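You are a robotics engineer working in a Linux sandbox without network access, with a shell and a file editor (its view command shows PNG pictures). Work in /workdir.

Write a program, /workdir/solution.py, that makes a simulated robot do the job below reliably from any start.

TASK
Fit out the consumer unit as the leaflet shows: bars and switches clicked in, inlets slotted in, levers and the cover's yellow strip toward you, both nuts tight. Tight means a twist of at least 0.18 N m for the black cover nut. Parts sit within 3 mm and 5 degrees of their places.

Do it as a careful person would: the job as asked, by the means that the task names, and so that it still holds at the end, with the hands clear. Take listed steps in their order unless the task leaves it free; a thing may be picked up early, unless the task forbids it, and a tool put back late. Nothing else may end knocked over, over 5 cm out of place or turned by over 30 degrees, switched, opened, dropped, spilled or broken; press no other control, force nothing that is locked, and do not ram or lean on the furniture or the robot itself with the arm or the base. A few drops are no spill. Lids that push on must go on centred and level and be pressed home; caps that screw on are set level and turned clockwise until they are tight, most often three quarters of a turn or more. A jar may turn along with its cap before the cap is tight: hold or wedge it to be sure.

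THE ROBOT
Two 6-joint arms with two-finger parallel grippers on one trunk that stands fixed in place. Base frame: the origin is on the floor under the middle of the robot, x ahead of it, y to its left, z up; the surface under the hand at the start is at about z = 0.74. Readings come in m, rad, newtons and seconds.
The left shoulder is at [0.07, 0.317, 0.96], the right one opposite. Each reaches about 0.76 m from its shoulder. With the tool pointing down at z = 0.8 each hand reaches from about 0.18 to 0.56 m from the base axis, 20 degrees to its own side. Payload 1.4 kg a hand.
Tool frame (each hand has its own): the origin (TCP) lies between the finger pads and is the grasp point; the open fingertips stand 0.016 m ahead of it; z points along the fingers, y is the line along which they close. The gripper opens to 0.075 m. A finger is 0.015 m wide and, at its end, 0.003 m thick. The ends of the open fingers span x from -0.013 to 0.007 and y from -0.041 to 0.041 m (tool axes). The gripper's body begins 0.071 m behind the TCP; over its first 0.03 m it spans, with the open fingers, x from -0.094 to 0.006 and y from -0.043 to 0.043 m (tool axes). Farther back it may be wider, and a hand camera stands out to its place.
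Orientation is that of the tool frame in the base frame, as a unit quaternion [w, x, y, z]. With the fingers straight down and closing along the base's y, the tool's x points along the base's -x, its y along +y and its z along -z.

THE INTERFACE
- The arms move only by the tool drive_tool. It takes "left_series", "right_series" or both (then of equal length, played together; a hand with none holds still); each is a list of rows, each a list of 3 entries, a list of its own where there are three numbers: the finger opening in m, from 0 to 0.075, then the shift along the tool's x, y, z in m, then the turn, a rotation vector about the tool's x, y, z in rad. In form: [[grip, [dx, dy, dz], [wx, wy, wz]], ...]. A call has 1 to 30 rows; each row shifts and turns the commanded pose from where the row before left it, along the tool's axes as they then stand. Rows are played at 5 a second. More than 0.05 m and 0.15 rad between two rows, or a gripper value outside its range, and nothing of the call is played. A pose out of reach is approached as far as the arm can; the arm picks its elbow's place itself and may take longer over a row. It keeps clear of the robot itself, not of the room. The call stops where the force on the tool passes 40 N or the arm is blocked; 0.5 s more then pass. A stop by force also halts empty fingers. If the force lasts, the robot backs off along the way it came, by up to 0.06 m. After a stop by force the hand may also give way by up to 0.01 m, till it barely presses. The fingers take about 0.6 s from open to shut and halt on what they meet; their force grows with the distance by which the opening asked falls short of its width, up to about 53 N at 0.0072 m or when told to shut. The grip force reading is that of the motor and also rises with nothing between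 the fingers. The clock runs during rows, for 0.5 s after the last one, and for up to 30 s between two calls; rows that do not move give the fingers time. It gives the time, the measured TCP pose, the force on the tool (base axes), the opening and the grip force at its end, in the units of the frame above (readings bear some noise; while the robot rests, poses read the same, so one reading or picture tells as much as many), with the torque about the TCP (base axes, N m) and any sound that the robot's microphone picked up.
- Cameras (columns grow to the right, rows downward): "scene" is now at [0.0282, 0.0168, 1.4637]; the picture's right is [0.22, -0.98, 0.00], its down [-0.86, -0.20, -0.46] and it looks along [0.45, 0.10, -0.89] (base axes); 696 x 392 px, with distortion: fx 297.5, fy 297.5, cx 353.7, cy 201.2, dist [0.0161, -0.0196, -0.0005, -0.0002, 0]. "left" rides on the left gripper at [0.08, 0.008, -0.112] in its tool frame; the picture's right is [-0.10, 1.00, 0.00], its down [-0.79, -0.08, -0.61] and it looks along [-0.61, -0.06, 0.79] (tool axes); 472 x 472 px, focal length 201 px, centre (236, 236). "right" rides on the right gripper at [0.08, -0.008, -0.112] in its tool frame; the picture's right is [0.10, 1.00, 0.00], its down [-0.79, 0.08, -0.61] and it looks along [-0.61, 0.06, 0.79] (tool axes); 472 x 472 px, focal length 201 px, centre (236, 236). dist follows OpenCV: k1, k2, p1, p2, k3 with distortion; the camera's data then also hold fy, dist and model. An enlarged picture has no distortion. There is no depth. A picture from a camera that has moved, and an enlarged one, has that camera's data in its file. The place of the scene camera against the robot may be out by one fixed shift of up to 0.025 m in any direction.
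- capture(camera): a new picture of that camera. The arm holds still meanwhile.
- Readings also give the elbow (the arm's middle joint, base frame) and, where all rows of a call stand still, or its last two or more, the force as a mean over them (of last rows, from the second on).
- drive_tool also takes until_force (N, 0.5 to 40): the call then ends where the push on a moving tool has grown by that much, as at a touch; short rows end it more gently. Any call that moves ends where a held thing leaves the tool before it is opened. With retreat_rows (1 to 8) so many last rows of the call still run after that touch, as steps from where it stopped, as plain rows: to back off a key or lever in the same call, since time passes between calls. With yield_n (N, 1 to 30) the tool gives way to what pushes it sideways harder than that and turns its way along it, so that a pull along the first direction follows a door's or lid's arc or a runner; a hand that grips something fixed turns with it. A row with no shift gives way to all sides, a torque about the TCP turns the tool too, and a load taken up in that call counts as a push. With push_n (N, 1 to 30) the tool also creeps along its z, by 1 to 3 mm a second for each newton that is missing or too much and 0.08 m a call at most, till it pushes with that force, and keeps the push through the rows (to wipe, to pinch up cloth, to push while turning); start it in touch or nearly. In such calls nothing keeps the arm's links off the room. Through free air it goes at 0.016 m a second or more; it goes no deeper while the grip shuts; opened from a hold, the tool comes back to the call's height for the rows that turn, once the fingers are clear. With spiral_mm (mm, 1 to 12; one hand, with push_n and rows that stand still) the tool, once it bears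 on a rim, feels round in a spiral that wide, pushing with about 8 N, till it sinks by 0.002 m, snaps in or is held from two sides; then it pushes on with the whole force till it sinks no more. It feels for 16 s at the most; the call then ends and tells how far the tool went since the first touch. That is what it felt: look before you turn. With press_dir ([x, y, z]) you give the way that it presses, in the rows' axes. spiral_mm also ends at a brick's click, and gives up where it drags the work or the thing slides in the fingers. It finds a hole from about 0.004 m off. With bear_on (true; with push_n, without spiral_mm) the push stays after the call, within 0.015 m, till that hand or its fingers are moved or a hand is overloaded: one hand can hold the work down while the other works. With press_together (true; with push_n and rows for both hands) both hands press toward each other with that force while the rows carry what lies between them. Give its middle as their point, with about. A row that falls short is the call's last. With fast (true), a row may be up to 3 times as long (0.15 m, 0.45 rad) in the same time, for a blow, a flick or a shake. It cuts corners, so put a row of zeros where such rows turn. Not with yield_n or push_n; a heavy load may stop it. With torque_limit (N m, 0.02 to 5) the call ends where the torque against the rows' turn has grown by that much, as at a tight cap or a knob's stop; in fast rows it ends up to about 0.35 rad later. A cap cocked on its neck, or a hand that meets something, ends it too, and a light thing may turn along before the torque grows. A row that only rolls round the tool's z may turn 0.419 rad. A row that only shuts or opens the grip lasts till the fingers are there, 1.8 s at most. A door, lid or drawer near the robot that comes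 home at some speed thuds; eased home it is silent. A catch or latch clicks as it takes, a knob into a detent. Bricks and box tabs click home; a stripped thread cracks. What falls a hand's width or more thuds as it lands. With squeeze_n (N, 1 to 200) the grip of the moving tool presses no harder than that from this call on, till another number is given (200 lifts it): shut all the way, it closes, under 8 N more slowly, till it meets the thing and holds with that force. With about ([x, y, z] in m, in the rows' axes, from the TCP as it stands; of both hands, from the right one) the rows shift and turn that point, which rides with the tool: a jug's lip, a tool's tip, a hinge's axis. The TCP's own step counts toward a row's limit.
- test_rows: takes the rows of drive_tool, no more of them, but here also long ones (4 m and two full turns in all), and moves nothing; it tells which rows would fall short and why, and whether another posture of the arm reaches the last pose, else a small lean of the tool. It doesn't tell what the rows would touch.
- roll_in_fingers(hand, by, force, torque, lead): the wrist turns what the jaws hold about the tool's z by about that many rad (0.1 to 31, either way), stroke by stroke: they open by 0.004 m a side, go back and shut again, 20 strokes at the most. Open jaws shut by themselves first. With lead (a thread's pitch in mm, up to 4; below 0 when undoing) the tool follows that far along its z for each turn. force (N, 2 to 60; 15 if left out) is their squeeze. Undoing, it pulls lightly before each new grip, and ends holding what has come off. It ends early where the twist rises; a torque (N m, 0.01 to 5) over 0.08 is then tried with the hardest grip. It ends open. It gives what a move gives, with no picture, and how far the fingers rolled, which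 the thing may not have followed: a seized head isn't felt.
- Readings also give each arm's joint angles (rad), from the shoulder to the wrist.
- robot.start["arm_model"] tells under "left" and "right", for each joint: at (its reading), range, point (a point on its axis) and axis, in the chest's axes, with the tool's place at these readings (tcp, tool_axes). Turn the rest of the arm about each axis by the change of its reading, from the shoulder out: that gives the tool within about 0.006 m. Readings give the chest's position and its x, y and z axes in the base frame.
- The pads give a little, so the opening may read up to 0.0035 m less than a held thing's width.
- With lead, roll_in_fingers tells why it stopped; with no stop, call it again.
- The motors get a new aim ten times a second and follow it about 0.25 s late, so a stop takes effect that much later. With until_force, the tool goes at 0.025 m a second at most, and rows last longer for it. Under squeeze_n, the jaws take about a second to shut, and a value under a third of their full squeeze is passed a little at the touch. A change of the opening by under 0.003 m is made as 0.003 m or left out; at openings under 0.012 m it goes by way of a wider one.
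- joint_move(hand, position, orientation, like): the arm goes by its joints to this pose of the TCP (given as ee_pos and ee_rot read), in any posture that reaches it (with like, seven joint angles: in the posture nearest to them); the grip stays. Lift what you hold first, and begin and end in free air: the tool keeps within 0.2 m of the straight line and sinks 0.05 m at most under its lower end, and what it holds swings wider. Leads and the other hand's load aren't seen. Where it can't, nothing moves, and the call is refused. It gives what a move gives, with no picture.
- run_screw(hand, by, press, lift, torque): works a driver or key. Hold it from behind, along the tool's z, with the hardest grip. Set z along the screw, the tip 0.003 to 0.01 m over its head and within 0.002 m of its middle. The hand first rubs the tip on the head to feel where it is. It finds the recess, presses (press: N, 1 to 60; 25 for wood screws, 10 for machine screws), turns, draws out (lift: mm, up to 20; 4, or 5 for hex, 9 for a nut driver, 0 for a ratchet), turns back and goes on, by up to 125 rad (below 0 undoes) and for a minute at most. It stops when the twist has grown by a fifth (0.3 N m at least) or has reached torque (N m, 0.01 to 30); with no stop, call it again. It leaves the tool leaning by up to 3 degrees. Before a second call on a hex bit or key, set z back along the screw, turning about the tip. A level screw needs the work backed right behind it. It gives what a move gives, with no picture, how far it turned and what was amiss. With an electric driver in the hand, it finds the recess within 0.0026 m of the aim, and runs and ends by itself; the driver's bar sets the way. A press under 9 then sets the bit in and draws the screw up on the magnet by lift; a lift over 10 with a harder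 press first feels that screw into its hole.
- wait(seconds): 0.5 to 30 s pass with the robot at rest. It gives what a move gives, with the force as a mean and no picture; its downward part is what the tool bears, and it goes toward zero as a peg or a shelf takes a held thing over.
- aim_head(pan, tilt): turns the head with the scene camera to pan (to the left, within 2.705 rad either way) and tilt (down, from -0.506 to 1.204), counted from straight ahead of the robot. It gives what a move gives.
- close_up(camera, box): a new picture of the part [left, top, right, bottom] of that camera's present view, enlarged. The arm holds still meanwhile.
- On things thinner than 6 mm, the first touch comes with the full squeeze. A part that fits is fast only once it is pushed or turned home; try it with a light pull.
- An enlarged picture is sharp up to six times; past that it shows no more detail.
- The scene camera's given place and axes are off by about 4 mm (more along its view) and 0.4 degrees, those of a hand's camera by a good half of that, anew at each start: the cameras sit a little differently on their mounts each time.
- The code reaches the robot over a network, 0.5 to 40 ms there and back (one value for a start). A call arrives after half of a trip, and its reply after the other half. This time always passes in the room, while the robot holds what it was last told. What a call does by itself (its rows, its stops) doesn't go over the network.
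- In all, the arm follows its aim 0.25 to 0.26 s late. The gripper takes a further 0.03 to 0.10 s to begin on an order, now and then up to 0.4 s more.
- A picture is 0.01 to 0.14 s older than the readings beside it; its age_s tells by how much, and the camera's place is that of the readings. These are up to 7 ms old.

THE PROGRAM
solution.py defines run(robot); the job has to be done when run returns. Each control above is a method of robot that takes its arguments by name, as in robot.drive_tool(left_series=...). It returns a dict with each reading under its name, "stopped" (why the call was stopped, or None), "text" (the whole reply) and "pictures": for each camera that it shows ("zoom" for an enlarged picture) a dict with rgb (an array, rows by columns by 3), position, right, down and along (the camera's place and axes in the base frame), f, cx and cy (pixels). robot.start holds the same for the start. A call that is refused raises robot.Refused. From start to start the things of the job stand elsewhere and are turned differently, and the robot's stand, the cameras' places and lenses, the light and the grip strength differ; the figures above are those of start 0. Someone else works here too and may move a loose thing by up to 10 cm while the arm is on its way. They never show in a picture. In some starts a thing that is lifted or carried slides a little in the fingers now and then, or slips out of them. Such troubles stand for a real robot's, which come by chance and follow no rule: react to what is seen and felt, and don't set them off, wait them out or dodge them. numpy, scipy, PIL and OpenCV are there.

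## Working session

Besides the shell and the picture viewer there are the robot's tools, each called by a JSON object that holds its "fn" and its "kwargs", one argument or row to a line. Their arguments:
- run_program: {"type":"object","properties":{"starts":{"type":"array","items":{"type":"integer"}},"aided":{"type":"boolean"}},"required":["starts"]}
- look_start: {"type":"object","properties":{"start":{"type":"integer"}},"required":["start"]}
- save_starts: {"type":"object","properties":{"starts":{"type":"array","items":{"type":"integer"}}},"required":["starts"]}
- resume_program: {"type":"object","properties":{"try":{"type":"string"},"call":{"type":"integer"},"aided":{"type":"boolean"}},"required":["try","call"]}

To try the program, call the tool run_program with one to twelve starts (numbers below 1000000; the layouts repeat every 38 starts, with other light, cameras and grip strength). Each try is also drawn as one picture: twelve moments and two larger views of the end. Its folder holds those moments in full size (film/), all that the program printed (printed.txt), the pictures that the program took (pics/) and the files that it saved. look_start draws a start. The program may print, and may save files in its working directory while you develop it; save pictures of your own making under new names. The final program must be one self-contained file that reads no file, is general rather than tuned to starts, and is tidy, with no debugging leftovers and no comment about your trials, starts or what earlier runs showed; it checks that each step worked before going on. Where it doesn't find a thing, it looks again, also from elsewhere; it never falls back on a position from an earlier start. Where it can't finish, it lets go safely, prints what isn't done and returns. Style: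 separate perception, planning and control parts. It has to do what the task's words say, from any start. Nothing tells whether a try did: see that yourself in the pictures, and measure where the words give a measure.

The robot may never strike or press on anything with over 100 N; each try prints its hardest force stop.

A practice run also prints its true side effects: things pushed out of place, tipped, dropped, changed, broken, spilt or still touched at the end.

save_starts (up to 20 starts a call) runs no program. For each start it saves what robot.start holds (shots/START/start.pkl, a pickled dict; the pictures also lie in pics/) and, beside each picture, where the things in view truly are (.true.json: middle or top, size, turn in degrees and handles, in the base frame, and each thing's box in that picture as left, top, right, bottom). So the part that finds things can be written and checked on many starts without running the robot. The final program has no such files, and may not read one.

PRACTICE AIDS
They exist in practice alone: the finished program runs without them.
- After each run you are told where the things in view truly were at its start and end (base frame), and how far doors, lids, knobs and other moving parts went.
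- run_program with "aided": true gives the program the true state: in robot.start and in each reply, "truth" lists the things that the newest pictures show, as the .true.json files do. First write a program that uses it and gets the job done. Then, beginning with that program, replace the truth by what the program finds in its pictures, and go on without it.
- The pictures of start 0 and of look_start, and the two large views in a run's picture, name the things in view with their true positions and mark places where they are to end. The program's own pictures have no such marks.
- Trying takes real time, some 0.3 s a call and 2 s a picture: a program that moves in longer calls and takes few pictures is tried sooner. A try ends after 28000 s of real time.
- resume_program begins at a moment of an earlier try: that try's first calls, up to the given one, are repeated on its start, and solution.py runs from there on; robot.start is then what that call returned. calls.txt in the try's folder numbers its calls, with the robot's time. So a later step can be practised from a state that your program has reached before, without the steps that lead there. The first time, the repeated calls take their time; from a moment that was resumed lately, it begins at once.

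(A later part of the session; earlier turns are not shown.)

```bash
cd /workdir/dev && cat src/a_geom.py src/i_arm.py
```

```text
"""Fits out a consumer unit with two arms: bars, inlets, switches, cover and nuts.

The file has five parts: geometry, models of the things, perception, planning, control.
Poses are 4 x 4 matrices; lengths are in metres unless a model table says millimetres.
"""
import collections
import contextlib
import copy
import functools
import itertools

import cv2
import numpy as np
from scipy.spatial import ConvexHull
from scipy.spatial.transform import Rotation

# ======================================================================================
# Geometry and arm kinematics
# ======================================================================================

DEG = np.pi / 180
MM = 1e-3
EX, EY, EZ = np.eye(3)
HANDS = ("left", "right")
TABLE_Z = 0.74
RANDOM = np.random.default_rng(0)


def unit(v):
    v = np.asarray(v, float)
    return v / np.maximum(np.linalg.norm(v, axis=-1, keepdims=True), 1e-12)


def rot(vector):
    return Rotation.from_rotvec(np.array(vector, float)).as_matrix()


def rotvec(matrix):
    return Rotation.from_matrix(matrix[..., :3, :3]).as_rotvec()


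def pose(position=(0, 0, 0), rotation=np.eye(3)):
    position, rotation = np.asarray(position, float), np.asarray(rotation, float)
    T = np.zeros(np.broadcast_shapes(position.shape[:-1], rotation.shape[:-2]) + (4, 4))
    T[..., :3, :3], T[..., :3, 3], T[..., 3, 3] = rotation, position, 1
    return T


def inv(T):
    R = np.swapaxes(T[..., :3, :3], -1, -2)
    return pose(-(R @ T[..., :3, 3:])[..., 0], R)


def apply(T, points):
    return np.asarray(points, float) @ T[:3, :3].T + T[:3, 3]


def apply_each(poses, points):
    return points @ np.swapaxes(poses[..., :3, :3], -1, -2) + poses[..., None, :3, 3]


def shifted(T, shift):
    """T moved by a vector that is given in the outer frame."""
    return pose(shift) @ T


def raised(T, height):
    return shifted(T, height * EZ)


def turned(T, vector, about=None):
    """T turned by a rotation vector about a point, both given in the outer frame."""
    about = T[:3, 3] if about is None else np.asarray(about, float)
    R = rot(vector)
    return pose(about - R @ about, R) @ T


def between(A, B, fractions):
    """Poses on the straight way from A to B."""
    s = np.asarray(fractions, float)[..., None]
    turn = rotvec(B[:3, :3] @ A[:3, :3].T)
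    return pose(A[:3, 3] + s * (B[:3, 3] - A[:3, 3]), rot(s * turn) @ A[:3, :3])


def gap(A, B):
    """Distance and angle between two poses."""
    return (float(np.linalg.norm(A[:3, 3] - B[:3, 3])),
            float(np.linalg.norm(rotvec(A[:3, :3] @ B[:3, :3].T))))


def wrap(angle):
    return (angle + np.pi) % (2 * np.pi) - np.pi


class Kinematics:
    """Closed-form kinematics of one arm, for whole arrays of poses or joint angles at once.

    The six angles are: swing, shoulder, elbow, wrist pitch, wrist yaw, roll. With all of them
    at zero the upper arm is upright, and forearm and tool point ahead.
    """
    SHOULDER_OUT, UPPER, FORE, FORE_UP, WRIST = 0.02, 0.264, 0.245, 0.06, 0.074
    WRIST_IN_TOOL = np.array([-0.044, 0.0, -0.1663])
    TOOL_AT_ZERO = np.array([[0.0, 0, 1], [0, 1, 0], [-1, 0, 0]])
    STIFFNESS = np.array([80.0, 80, 80, 10, 10, 10])
    JOINTS = [0, 1, 3, 4, 5, 6]
    READING_AT_ZERO = np.array([0, 0, np.pi / 2, 0, np.pi / 2, 0])

    def __init__(self, hand, arm_model, chest):
        self.sign = np.array([-1, 1, 1, 1, 1, -1] if hand == "left" else [1, 1, 1, 1, -1, 1])
        self.camera_skew = 0.1 if hand == "left" else -0.1
        points = np.array(arm_model["point"]) + chest
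        self.root = np.array([points[0, 0], points[0, 1], points[1, 2]])
        ends = self.from_reading(np.array(arm_model["range"]).T)
        self.low, self.high = ends.min(0), ends.max(0)

    def from_reading(self, reading):
        return (np.asarray(reading)[..., self.JOINTS] - self.READING_AT_ZERO) * self.sign

    def chain(self, q):
        """Points on the six joints, their axes, and the tool's pose."""
        q = np.asarray(q, float)
        axes_at_zero = (EZ, EY, EY, EY, EZ, EX)
        links = (self.SHOULDER_OUT * EX, self.UPPER * EZ, self.FORE * EX + self.FORE_UP * EZ,
                 self.WRIST * EX, 0 * EX, -self.TOOL_AT_ZERO @ self.WRIST_IN_TOOL)
        R = np.broadcast_to(np.eye(3), q.shape[:-1] + (3, 3))
        p = np.broadcast_to(self.root, q.shape[:-1] + (3,))
        points, axes = [], []
        for j in range(6):
            points.append(p)
            axes.append(R @ axes_at_zero[j])
            R = R @ rot(q[..., j, None].reshape(-1, 1) * axes_at_zero[j]).reshape(R.shape)
            p = p + R @ links[j]
        return np.stack(points, -2), np.stack(axes, -2), pose(p, R @ self.TOOL_AT_ZERO)

    def forward(self, q):
        return self.chain(q)[2]

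    def bend(self, q):
        """The elbow's angle from straight."""
        return q[..., 2] + np.pi / 2 - np.arctan2(self.FORE_UP, self.FORE)

    def jacobian(self, q):
        """Shift and turn of the tool for a unit turn of each joint."""
        points, axes, T = self.chain(q)
        return np.vstack([np.cross(axes, T[:3, 3] - points).T, axes.T])

    def weight_torques(self, q):
        """The torques that the arm's own weight puts on its joints."""
        points, axes, T = self.chain(q)
        weights = ((15, points[1:3].mean(0), 1), (15, (points[2] + 2 * points[3]) / 3, 2),
                   (4, points[4] + 0.04 * axes[4], 3), (8, apply(T, (-0.04, 0, -0.09)), 5))
        return sum((np.cross(place - points, -weight * EZ) * axes).sum(1) * (np.arange(6) <= link)
                   for weight, place, link in weights)

    def give(self, q, point):
        """How far each joint gives for a newton along x, y and z at a point of the tool."""
        points, axes, T = self.chain(q)
        return np.cross(axes, apply(T, point) - points) / self.STIFFNESS[:, None]

    def inverse(self, T, offsets=0.0):
        """Joint angles, less offsets, for tool poses, and how far (rad) they keep from the nearest limit."""
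        R = T[..., :3, :3]
        wrist = T[..., :3, 3] + R @ self.WRIST_IN_TOOL - self.root
        swing = np.arctan2(wrist[..., 1], wrist[..., 0])
        zero = np.zeros_like(swing)
        out = np.stack([np.cos(swing), np.sin(swing), zero], -1)
        side = np.stack([-np.sin(swing), np.cos(swing), zero], -1)
        z = R[..., 2]
        pitch = np.arctan2(-z[..., 2], (z * out).sum(-1))
        yaw = np.arcsin(np.clip((z * side).sum(-1), -1, 1))
        down = -(out * np.sin(pitch)[..., None] + EZ * np.cos(pitch)[..., None])
        roll = np.arctan2(-(R[..., 1] * down).sum(-1), (R[..., 0] * down).sum(-1))
        r = np.hypot(wrist[..., 0], wrist[..., 1]) - self.SHOULDER_OUT - self.WRIST * np.cos(pitch)
        h = wrist[..., 2] + self.WRIST * np.sin(pitch)
        fore = np.hypot(self.FORE, self.FORE_UP)
        cosine = (r * r + h * h - self.UPPER ** 2 - fore ** 2) / (2 * self.UPPER * fore)
        bend = np.arccos(np.clip(cosine, -1, 1))
        shoulder = np.arctan2(r, h) - np.arctan2(fore * np.sin(bend), self.UPPER + fore * np.cos(bend))
        elbow = bend - np.pi / 2 + np.arctan2(self.FORE_UP, self.FORE)
        q = np.stack([swing, shoulder, elbow, wrap(pitch - shoulder - elbow), yaw, roll], -1) - offsets
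        room = np.minimum(np.minimum(q - self.low, self.high - q).min(-1), bend / 2)
        return q, np.where(np.abs(cosine) <= 1, room, np.minimum(room, 1 - np.abs(cosine)))


# ======================================================================================
# Control: one arm
# ======================================================================================


class Trouble(Exception):
    """A step did not work as planned."""


class Lag:
    """Learns how far the command has to lead each joint.

    A Kalman filter holds six values each for: a plain offset, friction, friction that grows with
    the load, and sag under the load; its last value is the weight of the held thing.
    """
    SPREAD = np.r_[[0.002] * 6, [0.003] * 6, [0.03] * 6, [0.03] * 6, 0]
    JITTER = np.diag([0.55 * MM] * 3 + [0.002] * 3)  # of the tool's command

    def __init__(self, kinematics):
        self.kinematics = kinematics
        self.values = np.r_[[0] * 6, 0.006, 0.007, 0.007, 0.009, 0.009, 0.007, [0.05] * 6, [0] * 7]
        self.covariance = np.diag(self.SPREAD ** 2)

    def _terms(self, q, lead, centre):
        load = self.kinematics.weight_torques(q) / self.kinematics.STIFFNESS
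        return np.column_stack([np.eye(6), np.diag(lead), np.diag(lead * np.abs(load)), np.diag(load),
                                self.kinematics.give(q, centre)[:, 2]])

    def predict(self, q, lead, centre):
        return self._terms(q, lead, centre) @ self.values

    def learn(self, q, lead, centre, lag, sliding_joints):
        H = self._terms(q, lead, centre)[sliding_joints]
        jitter = np.linalg.solve(self.kinematics.jacobian(q), self.JITTER)[sliding_joints]
        spread = H @ self.covariance @ H.T + jitter @ jitter.T + 0.0015 ** 2 * np.eye(len(H))
        surprise = lag[sliding_joints] - H @ self.values
        gain = np.linalg.solve(spread, H @ self.covariance).T / max(1, surprise @ np.linalg.solve(spread, surprise) / 25)
        self.values += gain @ surprise
        self.covariance += np.diag(0.003 * self.SPREAD ** 2) - gain @ H @ self.covariance

    def restart(self, which, value, spread):
        """Sets some of the values anew."""
        self.values[which], self.covariance[which], self.covariance[:, which] = value, 0, 0
        self.covariance[which, which] = spread ** 2


class Arm:
    """Drives one arm to true poses in spite of its friction, and keeps track of what it holds."""
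    ROW_SHIFT, ROW_TURN = 0.04, 0.13
    CLEAR_VIEW = (88, 0, 384, 296)  # the part of the hand camera's view above the gripper's body

    def __init__(self, robot, hand):
        self.robot, self.hand, start = robot, hand, robot.start
        self.kinematics = Kinematics(hand, start["arm_model"][hand], np.array(start["chest position"]))
        self.model, self.lag = ArmModel(self.kinematics), Lag(self.kinematics)
        self.q, self.play = self.kinematics.from_reading(start[hand + "_joint angles"]), np.zeros(6)
        self.snaps, self.pops, self.slipped = 0, 0, False
        self.note(start)
        self.mount = inv(self.read_pose) @ camera_pose(start["pictures"][hand])
        self.command, self.sent, self.grip = self.q, self.read_pose, OPEN
        self.colours, self.adrift = None, True
        self.held, self.hold = None, np.eye(4)

    def note(self, reply):
        q = self.kinematics.from_reading(reply[self.hand + "_joint angles"])
        self.model.moved(q - self.q)
        self.q, self.reply = q, reply
        heard = str(reply.get("heard"))
        self.snaps += heard.count("snap") + heard.count("click")
        self.pops += heard.count("pop")
        self.opening = reply[self.hand + "_gripper_width"]
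        self.force = np.array(reply[self.hand + "_wrist_force"])
        rotation = Rotation.from_quat(np.roll(reply[self.hand + "_ee_rot"], -1))
        self.read_pose = pose(reply[self.hand + "_ee_pos"], rotation.as_matrix())

    @property
    def pose(self):
        return self.model.tool(self.q, self.play)

    @property
    def held_pose(self):
        return self.pose @ self.hold

    def take(self, body):
        """Notes that the hand now holds this body, or nothing."""
        self.held, self.hold = body, inv(self.pose) @ body.T if body else np.eye(4)
        self.slipped = False
        weight = WEIGHTS[body.kind] if body else 0
        self.lag.restart([-1], weight, 0.3 * weight)

    def jump(self, q):
        """Goes to these joint angles by the robot's own way; only for free air."""
        T = self.kinematics.forward(q)
        quaternion = np.roll(Rotation.from_matrix(T[:3, :3]).as_quat(), 1)
        self.play = np.clip(self.play + (q - self.q) / ArmModel.HALF_PLAY, -1, 1)
        self.note(self.robot.joint_move(hand=self.hand, position=T[:3, 3].tolist(), orientation=quaternion.tolist()))
        self.command, self.sent, self.adrift = np.array(q), T, False
        self.lag.restart(range(6), 0, 0.001)

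    def lose_command(self):
        """Notes that the robot has set its command by itself, near the pose that it reads."""
        self.command, self.sent, self.adrift = self.q, self.kinematics.forward(self.q), True
        self.lag.restart(range(6), 0, 0.015)

    def send(self, commands, **options):
        """Plays commanded joint angles as rows of the tool; rows count to four decimals."""
        rows = []
        for T in self.kinematics.forward(commands):
            count = int(max(np.divide(gap(self.sent, T), (0.049, 0.148)))) + 1
            for part in between(self.sent, T, np.arange(1, count + 1) / count):
                step = inv(self.sent) @ part
                twist = np.r_[step[:3, 3], rotvec(step)].round(4)
                twist *= np.abs(twist).max() > 1.5e-4
                self.sent = self.sent @ pose(twist[:3], rot(twist[3:]))
                rows.append([float(self.grip), twist[:3].tolist(), twist[3:].tolist()])
        self.command = commands[-1]
        for first in range(0, len(rows), 30):
            self.note(self.robot.drive_tool(**{self.hand + "_series": rows[first:first + 30]}, **options))
            if self.reply["stopped"] or "out of reach" in self.reply["text"] and len(commands) > 1:
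                self.lose_command()
                self.slipped |= "left the tool" in self.reply["text"]
                raise Trouble("the %s arm fell short: %s" % (self.hand, self.reply["stopped"] or "out of reach"))

    def follow(self, way, speed=1.0, touching=False, **options):
        """Brings the joints' readings along a way, easing in and out and leading them by their friction."""
        way = np.vstack([self.q, way])
        poses = self.kinematics.forward(way)
        lengths = [max(np.divide(gap(a, b), (self.ROW_SHIFT, self.ROW_TURN))) for a, b in zip(poses, poses[1:])]
        along = np.cumsum([0] + lengths)
        count = int(along[-1] / speed + min(4, along[-1])) + 3
        pace = np.minimum(np.minimum((np.arange(count) + 0.5) / 3, ((count - np.arange(count)) / 6) ** 2), 1)
        stops = along[-1] * np.cumsum(np.r_[0, pace]) / pace.sum()
        rows = np.column_stack([np.interp(stops, along, joint) for joint in way.T])
        if not touching and self.kinematics.bend(rows[-1]) < 0.8:
            rows = self._with_run_up(rows)
        centre = apply(self.hold, self.held.shape.middle) if self.held else PAD
        middle, full = (self.lag.predict(self.q, np.full(6, lead), centre) for lead in (0, 1))
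        lead, commands = np.clip((self.command - self.q - middle) / (full - middle), -0.5, 0.5), []
        for before, after in zip(rows, rows[1:]):
            lead = np.clip(lead + (after - before) / 0.0015, -1, 1)
            self.play = np.clip(self.play + (after - before) / ArmModel.HALF_PLAY, -1, 1)
            commands.append(after + self.lag.predict(after, lead, centre))
        self.send(commands, **options)
        moved = ((self.q - rows[[0, -4]]) * lead).max(0) > 0.006
        self.play = np.clip(self.play - (rows[-1] - self.q) / ArmModel.HALF_PLAY * ~moved, -1, 1)
        log("follow", self.hand, rows[0], rows[-1], self.q, self.command, lead, len(commands), touching, self.held and self.held.kind, self.lag.values.copy())
        if not touching:
            self.lag.learn(self.q, lead, centre, self.command - self.q, moved & (np.abs(lead) == 1))

    def _with_run_up(self, rows):
        """Lets a nearly straight arm end by stretching; else its friction would take a side by chance."""
        bend = self.kinematics.bend(rows[-1])
        fold = (np.sqrt(bend ** 2 + 0.035) - bend) * np.array([0, -0.5, 1, -0.5, 0, 0])
        rows = np.vstack([rows, rows[-1], rows[-1]])
        rows[-5:] += np.outer((0.6, 1, 0.5, 0.15, 0), fold)
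        return rows

    def joints_for(self, T):
        """The readings at which the tool gets to T from here, with the play taken up on the way."""
        change = self.model.joints(T, self.play) - self.q
        q = self.model.joints(T, np.where(np.abs(change) > 0.001, np.sign(change), self.play))
        return np.clip(q, self.kinematics.low + 0.02, self.kinematics.high - 0.02)

    def move(self, *poses, speed=0.3, **options):
        """Brings the tool through these poses in straight lines."""
        way = []
        for A, B in zip((self.pose,) + poses, poses):
            count = int(max(np.divide(gap(A, B), (0.015, 0.2)))) + 1
            way += [self.joints_for(step) for step in between(A, B, np.arange(1, count + 1) / count)]
        self.follow(way, speed, **options)

    def twist(self, poses, torque):
        """Turns a gripped thing through these poses; tells whether it has stopped the hand or thrown it off."""
        try:
            self.move(*poses, speed=1.1, touching=True, torque_limit=torque)
        except Trouble:
            if not any(word in str(self.reply["stopped"]) for word in ("torque", "left the tool")):
                raise
            return True
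        return False

    def push(self, force, point=PAD):
        """Adds a force at a point of the tool to what the tool bears on."""
        self.send(np.linspace(self.command, self.command + self.kinematics.give(self.q, point) @ force, 3)[1:])

    def set_grip(self, opening, **options):
        self.grip = min(opening, OPEN)
        for _ in range(2):
            with contextlib.suppress(Trouble):
                return self.send([self.command], **options)

    def fingers(self):
        T = self.pose
        return [Body("finger " + name, T @ pose(side * self.opening / 2 * EY)) for name, side in zip("-+", SIDES)]

    def picture(self, wide=False):
        if wide:
            data = self.robot.capture(camera=self.hand)["pictures"][self.hand]
            data = dict(data, rgb=data["rgb"][:self.CLEAR_VIEW[3]])
        else:
            data = self.robot.close_up(camera=self.hand, box=list(self.CLEAR_VIEW))["pictures"]["zoom"]
        if self.colours is None:
            self.colours = colour_table(data["rgb"])
        return Picture(data, self.colours, self.pose @ self.mount)

    def find_own_fingers(self):
        """Corrects where the camera sits on the gripper."""
        picture = self.picture(wide=True)
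        fit = Fit([picture], self.fingers(), [Freedom([picture], picture.T[:3, 3], 3 * MM)], (), (12, 6, 3, 3), 400)
        say("mount", self.hand, ((inv(self.pose) @ picture.T - self.mount)[:3, 3] / MM), fit.support())
        if fit.support()[0] > 0.5:
            self.mount = inv(self.pose) @ picture.T

    def look(self, world, target=None, wide=False):
        """Measures the tool, what it holds and a loose target; gives the picture's fit."""
        picture, start = self.picture(wide), self.pose
        seen = [body for body in world.bodies if body.kind != "leaflet"
                and np.linalg.norm(body.middle - start[:3, 3]) < body.shape.radius + (0.5 if wide else 0.3)
                and picture.holds(picture.project(apply(body.T, body.shape.points))).sum() > 30] or [world.unit]
        rest = [body for body in world.others(None) if body not in seen]
        held, before = [self.held] * bool(self.held), [body.T for body in seen]
        sure_marks = len(seen) > 1 or seen[0].fixed  # a single loose thing may itself have been moved
        for attempt in range(3 if sure_marks else 1):
            root = self.model.doubt(self.q, self.play, attempt)
            picture.T, fingers = start @ self.mount, self.fingers()
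            own = Freedom([picture] + fingers + held, start[:3, 3], basis=root)
            freedoms = [own] + [sliding(body, 2 * MM, min(2 * DEG, 2 * MM / body.shape.radius))
                                for body in seen if not body.fixed]
            for body in held:
                body.T = start @ self.hold
                freedoms.append(gripped(body, start, picture))
            if np.linalg.norm(root[:3]) > 4 * MM:
                align_roughly(picture, own, world, fingers + held)
            fit = Fit([picture], seen + held, freedoms, fingers + rest, (12, 6, 3))
            share, count = fit.support(*seen)
            fit.picture, fit.good, fit.bad = picture, share > 0.5, share <= 0.5 and count > 150 and sure_marks
            for body, T in zip(seen, before):
                body.T = body.T if body is target and fit.good else T
            if fit.good:
                log("look", self.hand, self.q, self.play, start, picture.T @ inv(self.mount), root, np.linalg.inv(fit.information)[:6, :6], self.held and self.held.kind, self.force)
                self.model.learn(self.q, self.play, picture.T @ inv(self.mount), np.linalg.inv(fit.information)[:6, :6], attempt)
            if fit.good or count < 40:
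                break
        if self.held:
            self._follow_held(fit, fingers + seen)
        show(self, fit, start, attempt)
        if not fit.good:
            picture.T = start @ self.mount
        return fit

    def choose_hold(self, holds):
        """Finds out in which of these ways the held thing lies in the fingers."""
        picture, tool = self.picture(), self.pose
        refit(picture, self.held, self.fingers(), tool @ holds, lambda: gripped(self.held, tool, picture))
        self.hold = inv(tool) @ self.held.T

    def _follow_held(self, fit, others):
        """Notes how the held thing now lies in the fingers; it is searched for if it seems to have slid."""
        body, tool = self.held, fit.picture.T @ inv(self.mount)
        hold, support = inv(tool) @ body.T, fit.support(body)[0]
        slid = np.linalg.norm(apply(hold @ inv(self.hold), PAD) - PAD) > 2.5 * MM
        if support > 0.45:
            self.hold = hold
        if slid or support < 0.6:
            better = refit_held(fit.picture, body, others, tool)
            say("  refit", support, better, slid, err(self.hold, inv(tool) @ body.T))
            if better > max(0.55, support + (0.03 if slid else 0.15)):
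                self.hold = inv(tool) @ body.T


class Head:
    """The scene camera, aimed at the table once and for all."""

    def __init__(self, robot, pan):
        self.robot, self.colours = robot, None
        robot.aim_head(pan=pan, tilt=1.05)
        whole = Picture(robot.capture(camera="scene")["pictures"]["scene"], None)
        self.T, self.width = whole.T, whole.size[0]
        self.band = np.clip(whole.project([(0.9, 0, TABLE_Z + 0.07), (0.125, 0, TABLE_Z)])[:, 1], 0, whole.size[1])

    def picture(self, across=4, down=3):
        """The table, put together from so many enlarged parts."""
        rows = np.linspace(*self.band, down + 1).astype(int).tolist()
        columns = np.linspace(0, self.width, across + 1).astype(int).tolist()
        data = stitched([self.robot.close_up(camera="scene", box=[left, top, right, bottom])["pictures"]["zoom"]
                         for top, bottom in zip(rows, rows[1:]) for left, right in zip(columns, columns[1:])])
        if self.colours is None:
            self.colours = colour_table(data["rgb"])
        return Picture(data, self.colours, self.T)
```

```bash
cd /workdir/dev && cat src/h_plan.py
```

```text
# ======================================================================================
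# Planning: grasps, set-downs and ways
# ======================================================================================

PAD = np.array([-1, 0, 8]) * MM  # the point of the tool that is put on a pinch
OPEN, FINGER_GAP = 0.075, 6 * MM
FINGER_OUTLINE = np.vstack([np.linspace((tip, 0, 16), (root, 0, -34), 51) for tip, root in ((6.5, 6.5), (-5, -54))]) * MM


def mirrored(*points):
    return sorted({(sx * x, sy * y, z) for x, y, z in points for sx in SIDES for sy in SIDES})


def pinches(kind):
    """Where a thing can be held: closing axis, width, points (mm), cost to carry and to mount it so."""
    never = np.inf
    if kind in SWITCHES:
        width, aside = (17.7, 2.5) if kind == "breaker" else (35.7, 7)
        return [(EY, 44.2, [(0, 0, 56)], 0, 0), (EY, 44.2, [(0, 0, 59)], 0.05, 0.05),
                (EY, 44.2, mirrored((aside, 0, 59)), 0.1, 0.1), (EY, 44.2, [(aside + 2.5, 0, 59)], 0.15, 0.15),
                (EY, 44.2, [(aside + 2.5, 0, 62)], 0.25, 0.25), (EY, 44.2, mirrored((width / 2 - 2, 0, 59)), 0.7, never),
                (EX, width, [(0, 0, 48)], 0.1, never), (EX, width, mirrored((0, 28, 35)), 0.4, never),
                (EZ, 44, mirrored((aside, 36, 22)), 0.5, never)]
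    if kind in BARS:
        return [(EY, 13, [(0, 0, 12)], 0, 0), (EY, 13, [(0, 0, 14.5)], 0.1, 0.1),
                (EX, 60, mirrored((0, 3.5, 11)), 0.05, never), (EX, 60, mirrored((0, 4.5, 14)), 0.15, never),
                (EX, 60, mirrored((0, 6, 14)), 0.3, never), (EX, 60, [(0, 0, 16.5)], 0.3, 0.8),
                (EZ, 26, mirrored((0, 3.5, 13)), 0.2, never), (EZ, 26, mirrored((14, 6, 13)), 0.4, never)]
    if kind == "inlet":
        return [(EY, 14.8, [(0, 0, 22)], 0, 0), (EY, 14.8, [(0, 0, 29)], 0.1, 0.1),
                (EX, 44, [(0, 0, 24)], 0.2, never), (EX, 44, [(0, 0, 35), (0, 0, 37.5)], 0.35, 0.1),
                (EX, 44, mirrored((0, 2.5, 24), (0, 5, 26)), 0.3, never), (EZ, 36, mirrored((0, 2.5, 18)), 0.2, never)]
    if kind == "nut":
        return [(EX, 24, [(0, 0, 21)], 0, 0), (EX, 24, mirrored((0, 0, 15), (0, 2.5, 23)), 0.3, never)]
    return [(EY, 52.8, mirrored((x, 0, z)), cost + x / 70, cost + x / 70)
            for x in (0, 20, 40, 70) for z, cost in ((43, 0), (45.5, 0.2), (47, 0.4))]


def pulls(kind):
    """Pinches at the very edge of a lying bar or switch, good enough to drag it: at its foot, an end or its top."""
    if kind in BARS:
        sites = ((EX, 60, (0, 7, -2)), (EX, 56, (0, 7, 25)), (EZ, 25, (27, 7, 12.5)))
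        return [(axis, width, mirrored(point), 0.5, np.inf) for axis, width, point in sites]
    sites = ((EY, 23.2, 29.4, -5, 0.2), (EZ, 44, 39, 22, 0), (EY, 44.2, 0, 64, 0))
    return [(axis, width, mirrored((SHAPES[kind].high[0] / MM - depth, y, z)), cost + 2 / depth, np.inf)
            for axis, width, y, z, cost in sites for depth in (3, 9)]


class Grasps:
    """All grasps of one kind of thing, as arrays over (pinch and side, tilt)."""

    def __init__(self, kind, places=pinches, step=5):
        poses, rest, tilts = [], [], np.arange(0, 360, step) * DEG
        for axis, width, points, carry, mount in places(kind):
            for point, side in itertools.product(points, SIDES):
                across = np.roll(axis, 1)
                R = rot(tilts[:, None] * axis) @ np.column_stack([np.cross(side * axis, across), side * axis, across])
                poses.append(pose(np.array(point) * MM - R @ PAD, R))
                rest.append((width * MM, carry, mount))
        self.T, self.shape = np.array(poses), SHAPES[kind]
        self.width, carry, self.mount_cost = np.repeat(np.array(rest).T[..., None], len(tilts), 2)
        self.cost = np.where(self.fit_round(self.T, opening_for(self.width)), carry, np.inf)
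        if kind in SWITCHES and kind != "main switch":  # the fingers should not rub the nose of the neighbour on the left
            x, _, z = np.moveaxis(apply_each(self.T, FINGER_OUTLINE), -1, 0)
            beyond = np.where(z < 66 * MM, -x - SHAPES[kind].high[0], -MM).max(-1) / MM
            self.mount_cost = self.mount_cost + 0.15 * (beyond + 1) + 0.6 * np.maximum(beyond - 4, 0)

    def fit_round(self, tools, opening):
        """Whether the open gripper keeps clear of the thing, at these poses in the thing's frame."""
        return (self.shape.distance(gripper_points(tools, opening), 0.04) - GRIPPER[:, 3]).min(-1) > 1.4 * MM


grasps_of = functools.cache(Grasps)


def gripper_spheres():
    """Spheres that fill the shut gripper: centre, radius, and the side to which each opens."""
    rows = [(88, 0, -123, 17, 0)] + [(x, 0, -122, 9, 0) for x in (0, 20, 40, 60)]
    rows += [(-44, 0, z, 30, 0) for z in (-100, -130, -160)] + [(-83, 0, -98, 15, 0)]
    rows += [(x, y, -76, 12, 0) for x in (-82, -57, -31, -6) for y in (-33, -11, 11, 33)]
    for side in SIDES:
        rows += [(x, side * y, z, 2, side) for x, z in ((-92, -54), (4, -54), (-44, -65)) for y in (6, 18, 30)]
        for z in (14.6, 10, 5, -1, -8, -16, -25, -35, -48):
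            back = np.interp(-z, (-16, 34, 48), (-5, -54, -78))
            radius = np.interp(-z, (-16, 10, 52), (1.3, 4, 13))
            count = int(np.ceil((6.5 - back) / (radius + 6))) + 1
            rows += [(x, side * radius, z, radius, side) for x in np.linspace(back + 1.4 * radius, 6.5 - radius, count)]
    return np.array(rows) * (MM, MM, MM, MM, 1)


GRIPPER = gripper_spheres()
TIPS = GRIPPER[:, 2] > -0.02


def gripper_points(T, opening):
    local = GRIPPER[:, :3] + (np.asarray(opening)[..., None] / 2 * GRIPPER[:, 4])[..., None] * EY
    return apply_each(T, local)


def hand_points(kinematics, T, opening):
    centres = gripper_points(T, opening)
    centres[:, :5] += kinematics.camera_skew * GRIPPER[:5, :1] * T[:, None, :3, 1]
    return centres


def arm_spheres(model, q, opening):
    """Centres and radii, margins included, of spheres round gripper, wrist and forearm."""
    joints, axes, T = model.rough_chain(q)
    wrist = [joints[:, 4] + s * axes[:, 4] for s in (0, 0.035, 0.07)]
    forearm = [joints[:, 3] + s * (joints[:, 2] - joints[:, 3]) for s in (0, 0.2, 0.4)]
    centres = np.concatenate([hand_points(model.kinematics, T, opening), np.stack(wrist + forearm, 1)], 1)
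    return centres, np.r_[GRIPPER[:, 3] + 0.03 * np.linalg.norm(GRIPPER[:, :3] - 2 * PAD, axis=1), [0.048] * 6]


def room_to_itself(kinematics, q, opening, load=np.zeros((0, 3))):
    """How far hand and load keep from the upper arm, and the hand from the trunk as the robot reckons it, less a margin."""
    joints, _, T = kinematics.chain(q)
    centres = hand_points(kinematics, T, opening)
    upper, offsets = joints[:, 2:3] - joints[:, 1:2], np.concatenate([centres, apply_each(T, load)], 1) - joints[:, 1:2]
    along = np.clip((offsets * upper).sum(2, keepdims=True) / kinematics.UPPER ** 2, -0.3, 1)
    to_arm = (np.linalg.norm(offsets - along * upper, axis=2) - np.r_[GRIPPER[:, 3], [0.01] * len(load)]).min(1) - 0.05
    radii = GRIPPER[:, 3] + 0.026 * (np.arange(len(GRIPPER)) == 0)
    return np.minimum(to_arm, slack(centres, radii, [Body("trunk", np.eye(4))], 0.04)[:, 0]) - 7 * MM


def slack(centres, radii, bodies, far=0.03):
    """For each set of spheres, its distance from each body, up to `far`."""
    result = np.full((len(centres), len(bodies)), far)
    points, radii = centres.reshape(-1, 3), np.broadcast_to(radii, centres.shape[:2]).ravel()
    (x, y, z), reach = np.ascontiguousarray(points.T), radii + far
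    for k, body in enumerate(bodies):
        middle, half = body.middle, np.abs(body.T[:3, :3]) @ (body.shape.high - body.shape.middle)
        close = np.flatnonzero(np.abs(y - middle[1]) < half[1] + reach)
        close = close[(np.abs(x[close] - middle[0]) < half[0] + reach[close]) & (z[close] < middle[2] + half[2] + reach[close])]
        if len(close):
            distance = body.shape.distance(apply(inv(body.T), points[close]), reach[close]) - radii[close]
            np.minimum.at(result[:, k], close // centres.shape[1], distance)
    return result


def same_poses(kind, T):
    """The poses in which a thing looks and fits as in this one."""
    count = 24 if kind == "nut" else 2 if kind in BARS + ("inlet",) else 1
    return list(T @ pose(rotation=rot(np.arange(count)[:, None] * 2 * np.pi / count * EZ)))


def skewed(tools, angle):
    """Tool poses turned about the upright through their pads."""
    R = rot(angle * EZ) @ tools[..., :3, :3]
    return pose(tools[..., :3, 3] + (tools[..., :3, :3] - R) @ PAD, R)


def opening_for(width, skew=0):
    return np.minimum(width + 2 * FINGER_GAP + 0.07 * abs(skew), OPEN)


# A pose of a thing along its way. With a skew, the fingers come at an angle and turn the thing as they shut.
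Stage = collections.namedtuple("Stage", "role T price skew", defaults=(0, 0))
Move = collections.namedtuple("Move", "cost aim grasp hand width skew source pick place target blockers")


class Planner:
    """Finds the cheapest chain of grasps and set-downs that brings a thing to its place."""
    LIFT = 0.06
    LEAST_ROOM = 0.07
    BLOCKER_COST = 2.5
    LEANS = {0: 0, 1: 0.15, -1: 0.15, 2: 0.5, -2: 0.5}  # steps of tilt at which a thing may be let go, and their costs

    def __init__(self, world, models):
        self.world, self.models = world, models
        self.shunned = []  # hands and tool poses that have failed

    def free_spots(self, body, waiting=(), count=6):
        """Roomy places on the table, well apart, within easy reach and clear of the moves that are waiting."""
        x, y = np.mgrid[0.235:0.62:0.015, -0.66:0.67:0.015].reshape(2, -1)
        spots = np.column_stack([x, y, np.full_like(x, TABLE_Z)])
        need = 0.1 if body.kind == "cover" else body.shape.radius
        room = slack(spots[:, None], 0.0, self.world.others(body), need + 0.08).min(1) - need
        inside = self.world.inside_table(spots) - need
        room = np.minimum(room, 3 * (inside - 0.01))
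        reach = np.array([np.linalg.norm(spots[:, :2] - m.kinematics.root[:2], axis=1) for m in self.models.values()])
        usable = (room > 8 * MM) & (reach.min(0) < 0.52)
        for move in waiting:
            model = self.models[move.hand]
            centres, radii = arm_spheres(model, model.rough_joints(np.array([move.pick, move.place]))[0], np.full(2, OPEN))
            beside = np.linalg.norm((spots[:, None, None] - centres)[..., :2], axis=3) > radii + need + 0.02
            usable &= (beside | (centres[..., 2] - radii > TABLE_Z + 0.09)).all((1, 2))
        strain = np.maximum(np.abs(reach - 0.38) - 0.06, 0)
        merit, chosen = room + 0.7 * np.minimum(inside, 0.1) - 0.05 * np.linalg.norm(spots - body.middle, axis=1), []
        for cost in itertools.islice(itertools.cycle((strain[0], strain[1], strain.sum(0))), count):
            worth = np.where(usable, merit - cost, -np.inf)
            if worth.max() > -np.inf:
                chosen.append(spots[worth.argmax()])
                usable &= np.linalg.norm(spots - chosen[-1], axis=1) > 0.07
        return chosen

    def _stations(self, body, waiting):
        """Poses in which the thing could be set down on the way: as it rests now, or upright."""
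        up = np.round(body.T[2, :3])
        ups = [EZ] if up[2] > 0 else [EZ, up] if up[2] == 0 and body.kind != "nut" else [EZ, FALLEN_UPS["nut"][1]]
        return [resting(body.kind, up, x, y, yaw) for x, y, _ in self.free_spots(body, waiting)
                for up in ups for yaw in np.arange(0, 360, 20) * DEG]

    def _strain(self, hand, tools):
        """What it costs an arm to take these poses; infinite where it cannot."""
        model = self.models[hand]
        (q, room), (_, above) = (model.rough_joints(shifted(tools, z * EZ)) for z in (0, self.LIFT))
        room = np.minimum(np.minimum(room, above), 1.25 - np.abs(q[..., 4]))
        cost = 0.3 * (1 + tools[..., 2, 2]) + 0.5 * np.exp(-np.abs(room) / 0.12) + np.exp(-(model.kinematics.bend(q) / 0.55) ** 2)
        return np.where(room > self.LEAST_ROOM, cost, np.inf)

    def _reach_costs(self, grasps, stages):
        """Costs over (stage, hand, pinch, tilt) as far as the arms' reach, the table and the thing decide them."""
        costs = np.full((len(stages), len(HANDS)) + grasps.cost.shape, np.inf, np.float32)
        poses = np.array([stage.T for stage in stages])
        sorts = np.array([(stage.skew, stage.price, *stage.T[2].round(4)) for stage in stages])
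        for sort in np.unique(sorts, axis=0):
            rows = np.flatnonzero((sorts == sort).all(1))
            T = skewed(poses[rows[0]] @ grasps.T, sort[0])
            level = (np.abs(T[..., 2, 1]) < 0.35) & (T[..., 2, 2] < -0.2) & np.isfinite(grasps.cost)
            low = gripper_points(T[level], grasps.width[level])[..., 2] - GRIPPER[:, 3] + 0.04 * (GRIPPER[:, 2] - 0.016)
            clear = low.min(1) > TABLE_Z + MM
            if sort[0]:
                clear &= grasps.fit_round(inv(poses[rows[0]]) @ T[level], opening_for(grasps.width[level], sort[0]))
            pinch, tilt = np.argwhere(level)[clear].T
            tools = skewed(poses[rows, None] @ grasps.T[pinch, tilt], sort[0])
            for h, hand in enumerate(HANDS):
                costs[rows[:, None], h, pinch, tilt] = sort[1] + grasps.cost[pinch, tilt] / 2 + self._strain(hand, tools)
        return costs

    def _slack(self, hand, tools, opening, bodies):
        """The room between the arm and each body; the last is the trunk, which overhangs the table."""
        model = self.models[hand]
        q, above = (model.rough_joints(shifted(tools, z * EZ))[0] for z in (0, self.LIFT))
        gaps = slack(*arm_spheres(model, q, opening), bodies, 0.012)
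        for joints in (q, (q + above) / 2, above) * int(tools[:, 0, 3].min() < 0.38):
            gaps[:, -1] = np.minimum(gaps[:, -1], room_to_itself(model.kinematics, joints, opening))
        return gaps

    def _grasp_slack(self, hand, stage, grasps, widths, bodies):
        """The same for grasps at a stage; where a thing is taken, nothing may be caught between the fingers either."""
        tools, opening = skewed(stage.T @ grasps, stage.skew), opening_for(widths, stage.skew)
        gaps = self._slack(hand, tools, opening, bodies)
        for narrower in (widths + 2 * MM, (widths + opening) / 2) * (stage.role == "start"):
            gaps = np.minimum(gaps, slack(gripper_points(tools, narrower)[:, TIPS], GRIPPER[TIPS, 3], bodies, 0.012))
        return gaps

    def _add_clutter(self, costs, grasps, stage, bodies, prices):
        """Adds to one stage's costs what it takes to pass close by bodies or to move them away."""
        for h, hand in enumerate(HANDS):
            open_ = np.isfinite(costs[h])
            if open_.any():
                gaps = self._grasp_slack(hand, stage, grasps.T[open_], grasps.width[open_], bodies)
                costs[h][open_] += np.where(gaps < MM, prices, 0).sum(1) + 0.4 * np.exp(-np.abs(gaps).min(1) / (3 * MM))

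    @staticmethod
    def _starts(body):
< truncated lines 260-273 >
... of the front foot, as the switch tips upright
            rise = max(-2 * MM - apply(T, -40 * MM * EY)[2], 0)
            options.append((shifted(T, (0, skid, rise)), 0.3 + 0.06 * lean + 0.15 * max(lean - 10, 0)))
        for lean in range(2, 16) if kind == "cover" else ():
            T = turned(np.eye(4), lean * DEG * EX, (COVER_TOP - 2.5) * MM * EZ)
            rise = -apply(T, -95 * MM * EY)[2] - (COVER_SEAT - RIM) * MM
            options.append((shifted(T, (0, -0.55 * max(rise - STUD_FREE * MM, 0), rise)), 0.1 * lean + 0.02 * lean ** 2))
        return [Stage("goal", seat @ T, price) for seat in same_poses(kind, place) for T, price in options]

    @staticmethod
    def _slant_costs(kind, grasps):
        """A slanted hand presses badly, and its camera then sees a nut's bore or an inlet's length badly."""
        slant = 1 + grasps.T[..., 2, 2]
        unseen = 12 * np.maximum(slant - 0.1, 0) * (grasps.width < 0.03) * (kind in ("inlet", "nut"))
        return (2.5 if kind in LATCHING else 1) * slant + 4 * np.maximum(slant - 0.18, 0) + unseen

    def _stages(self, body, place, keep):
        """Where a thing can be taken, set down on the way and mounted."""
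        stages = self._starts(body) + [Stage("station", T) for T in self._stations(body, dict(keep).values())]
        return stages if place is None else stages + self._goals(body.kind, place)

    def _prices(self, bodies, keep):
        """What it costs to move each of these bodies out of the way."""
        return np.array([np.inf if body.fixed or body in keep or body.kind == "cover" else self.BLOCKER_COST for body in bodies])

    def _shun(self, costs, grasps, stages):
        """Adds to the costs of the grasps that are like those which have failed."""
        for (hand, tool), (node, stage) in itertools.product(self.shunned, enumerate(stages)):
            if np.linalg.norm(stage.T[:3, 3] - tool[:3, 3]) < 0.09:
                tools = skewed(stage.T @ grasps.T, stage.skew)
                alike = np.einsum("ij,...ij", tool[:3, :3], tools[..., :3, :3]) > 2.9
                costs[node, HANDS.index(hand)] += 0.6 * alike * (np.linalg.norm(tools[..., :3, 3] - tool[:3, 3], axis=-1) < 0.02)

    def next_move(self, body, place=None, keep=()):
        """The cheaper of lifting a thing and dragging it; or None."""
        moves = self.first_move(body, place, keep), self.drag(body, keep)
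        return min(filter(None, moves), key=lambda move: move.cost, default=None)

    def _pick_costs(self, body, grasps, others, keep=()):
        """The costs over (start, hand, pinch, tilt) of taking a thing among these others."""
        stages = self._starts(body)
        costs = self._reach_costs(grasps, stages)
        for stage_costs, stage in zip(costs, stages):
            self._add_clutter(stage_costs, grasps, stage, others, self._prices(others, keep))
        return costs

    def hemmed_in(self, part, place):
        """The loose things that would be much harder to take once a part is in its place."""
        now = [body for body in self.world.others(None) if body.fixed]
        mounted = Body(part.kind, place)

        def cost(body, others):
            return self._pick_costs(body, grasps_of(body.kind), others, others).min()

        return [body for body in near(mounted, self.world.loose(), 0.12)
                if body is not part and cost(body, [mounted] + now) > cost(body, now) + 1]

    def drag(self, body, keep):
        """A move that pulls a far, lying bar or switch nearer; or None."""
        homes = np.array([(self.models[hand].kinematics.root - body.middle) * (1, 1, 0) for hand in HANDS])
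        lying = abs(body.T[2, int(body.kind in BARS)]) > 0.9
        if body.kind not in LATCHING or not lying or np.linalg.norm(homes, axis=1).min() < 0.58:
            return None
        grasps, others, stages = grasps_of(body.kind, pulls, 2), self.world.others(body), self._starts(body)
        costs, prices = self._pick_costs(body, grasps, others, keep), self._prices(others, keep)
        self._shun(costs, grasps, stages)
        node, h, pinch, tilt = np.unravel_index(costs.argmin(), costs.shape)
        pick, width = skewed(body.T @ grasps.T[pinch, tilt], stages[node].skew), grasps.width[pinch, tilt]
        opening, aim, best = opening_for(width, stages[node].skew), min(np.linalg.norm(homes[h]) - 0.05, 0.61), None
        for length, angle in itertools.product((0.03, 0.06, 0.09), np.arange(-45, 46, 15) * DEG):
            shifts = np.linspace(0, rot(angle * EZ) @ unit(homes[h]) * length, 5)[1:]
            gaps = np.minimum(self._slack(HANDS[h], shifted(pick, shifts), np.full(4, opening), others),
                              slack(apply(body.T, body.shape.points) + shifts[:, None], 3 * MM, others)).min(0)
            miss = abs(np.linalg.norm(homes[h] - shifts[-1]) - aim)
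            cost = 4.3 + costs.min() + prices[gaps < MM].sum() + 10 * miss + 0.3 * abs(angle)
            if cost < (best.cost if best else np.inf):
                blockers = list(itertools.compress(others, gaps < MM))
                best = Move(cost, "drag", (h, pinch, tilt), HANDS[h], width, stages[node].skew, body.T, pick,
                            shifted(pick, shifts[-1]), shifted(body.T, shifts[-1]), blockers)
        return best

    def first_move(self, body, place=None, keep=(), grasp=None):
        """The first move toward a place in the unit, or else out of the way; `keep` maps things to their waiting moves."""
        grasps, others, stages = grasps_of(body.kind), self.world.others(body), self._stages(body, place, keep)
        role, costs = np.array([stage.role for stage in stages]), self._reach_costs(grasps, stages)
        costs[role == "goal"] += grasps.mount_cost + self._slant_costs(body.kind, grasps)
        self._shun(costs, grasps, stages)
        if grasp:
            costs[role == "start"] = np.inf
            costs[(0,) + grasp] = 0
        checked = np.zeros(len(stages), bool)
        checked[0] = bool(grasp)
        while True:
            cost, chain, (h, pinch, tilt) = self._cheapest(costs, role, "station" if place is None else "goal")
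            if not np.isfinite(cost):
                return None
            if checked[chain].all():
                break
            for node in set(chain) - set(np.flatnonzero(checked)):
                stage = stages[node]
                prices = self._prices(others, others if stage.role == "station" else keep)
                self._add_clutter(costs[node], grasps, stage, others, prices)
                if stage.role == "station" and not self.world.has_room(body, stage.T):
                    costs[node] = np.inf
                checked[node] = True
        source, target = stages[chain[0]], stages[chain[1]]
        pick, width = skewed(source.T @ grasps.T[pinch, tilt], source.skew), grasps.width[pinch, tilt]
        aim = "mount" if target.role == "goal" else "set down"
        leans = {0: 0} if aim == "mount" else self.LEANS
        lean = min(leans, key=lambda k: costs[chain[1], h, pinch].take(tilt + k, mode="wrap") + leans[k])
        holds = grasps.T[pinch].take([[tilt], [tilt + lean]], 0, mode="wrap")
        gaps = [self._grasp_slack(HANDS[h], stage, hold, width[None], others)[0] for stage, hold in zip((source, target), holds)]
        blockers = list(itertools.compress(others, np.min(gaps, 0) < MM))
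        return Move(cost, aim, (h, pinch, tilt), HANDS[h], width, source.skew, source.T, pick,
                    target.T @ holds[1, 0], target.T, blockers)

    def poke(self, point):
        """A hand and a pose in which its shut fingertips bear on a point from above; or None."""
        yaw, tilt = np.mgrid[0:360:10, -44:45:4].reshape(2, -1, 1) * DEG
        R = rot(yaw * EZ) @ rot((np.pi + tilt) * EY)
        corner = np.where(R[:, 2, :1] < 0, (6.5, 0, 16), (-5, 0, 16)) * MM
        tools = pose(point - (R @ corner[..., None])[..., 0], R)
        costs = np.array([self._strain(hand, tools) + 4 * (1 + R[:, 2, 2]) + (tilt[:, 0] == 0) for hand in HANDS])
        for hand, row in zip(HANDS, costs):
            gaps = self._slack(hand, raised(tools, 2 * MM), np.zeros(len(tools)), self.world.others(None))
            row[gaps.min(1) < MM] = np.inf
        h, best = np.unravel_index(costs.argmin(), costs.shape)
        if np.isfinite(costs.min()):
            return HANDS[h], tools[best]

    def stroke(self, nut):
        """A hand, and the tool's poses in the nut's frame for a long clockwise stroke; or None."""
        grasps, others = grasps_of("nut"), self.world.others(nut)
        poses = np.array(same_poses("nut", nut.T))[::-1]
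        stages = [Stage("goal", T) for T in poses]
        costs = self._reach_costs(grasps, stages) + grasps.mount_cost + 1 + grasps.T[..., 2, 2]
        for stage_costs, stage in zip(costs, stages):
            self._add_clutter(stage_costs, grasps, stage, others, np.inf)
        counts = np.arange(3, 16)
        totals = np.array([sum(np.roll(costs, -k, 0) for k in range(count)) / count + 10 / (count - 1) for count in counts])
        length, first, h, pinch, tilt = np.unravel_index(totals.argmin(), totals.shape)
        if np.isfinite(totals.min()):
            return HANDS[h], inv(nut.T) @ np.roll(poses, -first, 0)[:counts[length]] @ grasps.T[pinch, tilt]

    def _cheapest(self, costs, role, aim):
        """The cost of the best chain, the poses along it, and its first grasp."""
        arrive = costs.copy()
        for lean, price in self.LEANS.items():
            np.minimum(arrive, np.roll(costs, -lean, -1) + price, arrive, where=(role == "station")[:, None, None, None])
        leave, arrive = costs.reshape(len(costs), -1), arrive.reshape(len(costs), -1)
        ends = np.where(role == aim, 0, np.inf).astype(np.float32)
        to_go = ends
        for _ in range(4):
            holding = arrive + np.where(role == "start", np.inf, to_go)[:, None]
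            options = 1 + leave + holding.min(0)
            to_go = np.minimum(ends, options.min(1))
        chain = [np.where(role == "start", to_go, np.inf).argmin()]
        while role[chain[-1]] != aim and np.isfinite(to_go[chain[-1]]):
            chain.append(holding[:, options[chain[-1]].argmin()].argmin())
        return to_go[chain[0]], chain, np.unravel_index(options[chain[0]].argmin(), costs.shape[1:])


class Router:
    """Finds a way through free air for one arm and what it holds."""
    MARGIN = 0.025

    def __init__(self, world, model, opening, load):
        self.bodies, self.model, self.opening = world.others(None), model, opening
        self.load = load  # points on the held thing, in the tool's frame
        self.low, self.high = model.kinematics.low + 0.04, model.kinematics.high - 0.04
        self.low[1:3] = -0.6, -1.22

    def _spheres(self, q):
        centres, radii = arm_spheres(self.model, q, np.full(len(q), self.opening))
        load = apply_each(self.model.rough_chain(q)[2], self.load)
        return np.concatenate([centres, load], 1), np.r_[radii, np.zeros(len(self.load))]

    def _lifted(self, q, height):
        """A posture above this one with nothing lower than the height, leaning outward if need be."""
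        centres, radii = self._spheres(q[None])
        rise = max(TABLE_Z + height - (centres[0, :, 2] - radii).min(), 0)
        T = shifted(self.model.rough_chain(q)[2], rise * EZ)
        out = np.array([np.cos(q[0]), np.sin(q[0]), 0])
        options = [shifted(turned(T, lean * np.cross(out, EZ)), -0.04 * lean * out) for lean in np.arange(0, 1, 0.04)]
        joints, room = self.model.rough_joints(np.array(options))
        return np.clip(joints[np.minimum(room, 0.06).argmax()], self.low, self.high)

    def _judge(self, corners):
        """The way through these corners, rounded off, and by how much it lacks room."""
        way = np.vstack([np.linspace(a, b, 3 + int(np.abs(b - a) @ (14, 14, 12, 7, 6, 4)), endpoint=False)
                         for a, b in zip(corners, corners[1:])] + [corners[-1]])
        way[1:-1] = (way[:-2] + 4 * way[1:-1] + way[2:]) / 6
        centres, radii = self._spheres(way)
        room = np.minimum(slack(centres, radii, self.bodies, self.MARGIN).min(1), (centres[..., 2] - radii).min(1) - TABLE_Z)
        own = room_to_itself(self.model.kinematics, way, np.full(len(way), self.opening), self.load)
        need = self.MARGIN
        for end in (0, -1):
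            away = np.linalg.norm(centres - centres[end], axis=2).min(1)
            need = np.minimum(need, room[end] - 3 * MM + 0.3 * np.maximum(away - 0.03, 0))
        return way, np.maximum(need - room, 0).sum() + np.maximum(min(own[0], own[-1], 0) - own, 0).sum()

    def _low_way(self, start, goal):
        """A way on which the held thing goes straight and no higher than it has to; or None."""
        T = self.model.rough_chain(np.linspace(start, goal, 9))[2]
        T[:, :3, 3] = np.linspace(T[0, :3, 3], T[-1, :3, 3], 9)
        for rise in np.arange(0, 0.061, 0.015):
            q, room = self.model.rough_joints(raised(T, rise))
            way, lack = self._judge(np.vstack([start, q, goal]))
            if lack < 2 * MM and room.min() > 0.05 and np.abs(np.diff(q, axis=0)).max() < 0.8:
                return way
        return None

    def way(self, start, goal):
        """Joint angles from start to goal, or None."""
        if len(self.load) and (way := self._low_way(start, goal)) is not None:
            return way
        best, least = None, np.inf
        for count in range(250):
            if count < 3:
                corners = np.array([start] + [self._lifted(q, 0.115 + 0.04 * count) for q in (start, goal)] + [goal])
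                corners = np.insert(corners, 2, corners[1:3].mean(0), 0)
            else:
                corners = best.copy()
                k = RANDOM.integers(1, 4)
                corners[k] = np.clip(corners[k] + RANDOM.normal(0, RANDOM.choice((0.05, 0.15, 0.4)), 6), self.low, self.high)
            way, lack = self._judge(corners)
            if lack < 2 * MM:
                return way
            if lack < least:
                best, least = corners, lack
        return None

    def viewpoints(self, mount, points, count=240):
        """Postures all over the work space, high enough for an arm that is badly known, and how well each shows each point."""
        q = RANDOM.uniform((-1.1, -0.3, -0.9, -0.3, -0.9, -1.9), (1.1, 1.1, 1, 1.45, 0.9, 1.9), (25 * count, 6))
        T = self.model.rough_chain(q)[2]
        q = q[(T[:, 2, 2] < -0.6) & (np.abs(T[:, 2, 3] - 0.93) < 0.05)][:count]
        centres, radii = self._spheres(q)
        q = q[((centres[..., 2] - radii).min(1) > TABLE_Z + 0.125) & (slack(centres, radii, self.bodies, 0.07).min(1) > 0.06)]
        cameras = self.model.rough_chain(q)[2] @ mount
        x, y, z = np.moveaxis((points - cameras[:, None, :3, 3]) @ cameras[:, :3, :3], 2, 0)
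        off_centre = np.maximum(np.abs(x / z) / 0.8, np.abs(y / z + 0.45) / 0.55)
        return q, np.maximum(1 - off_centre, 0) * (z > 0) * (z < 0.42)
```

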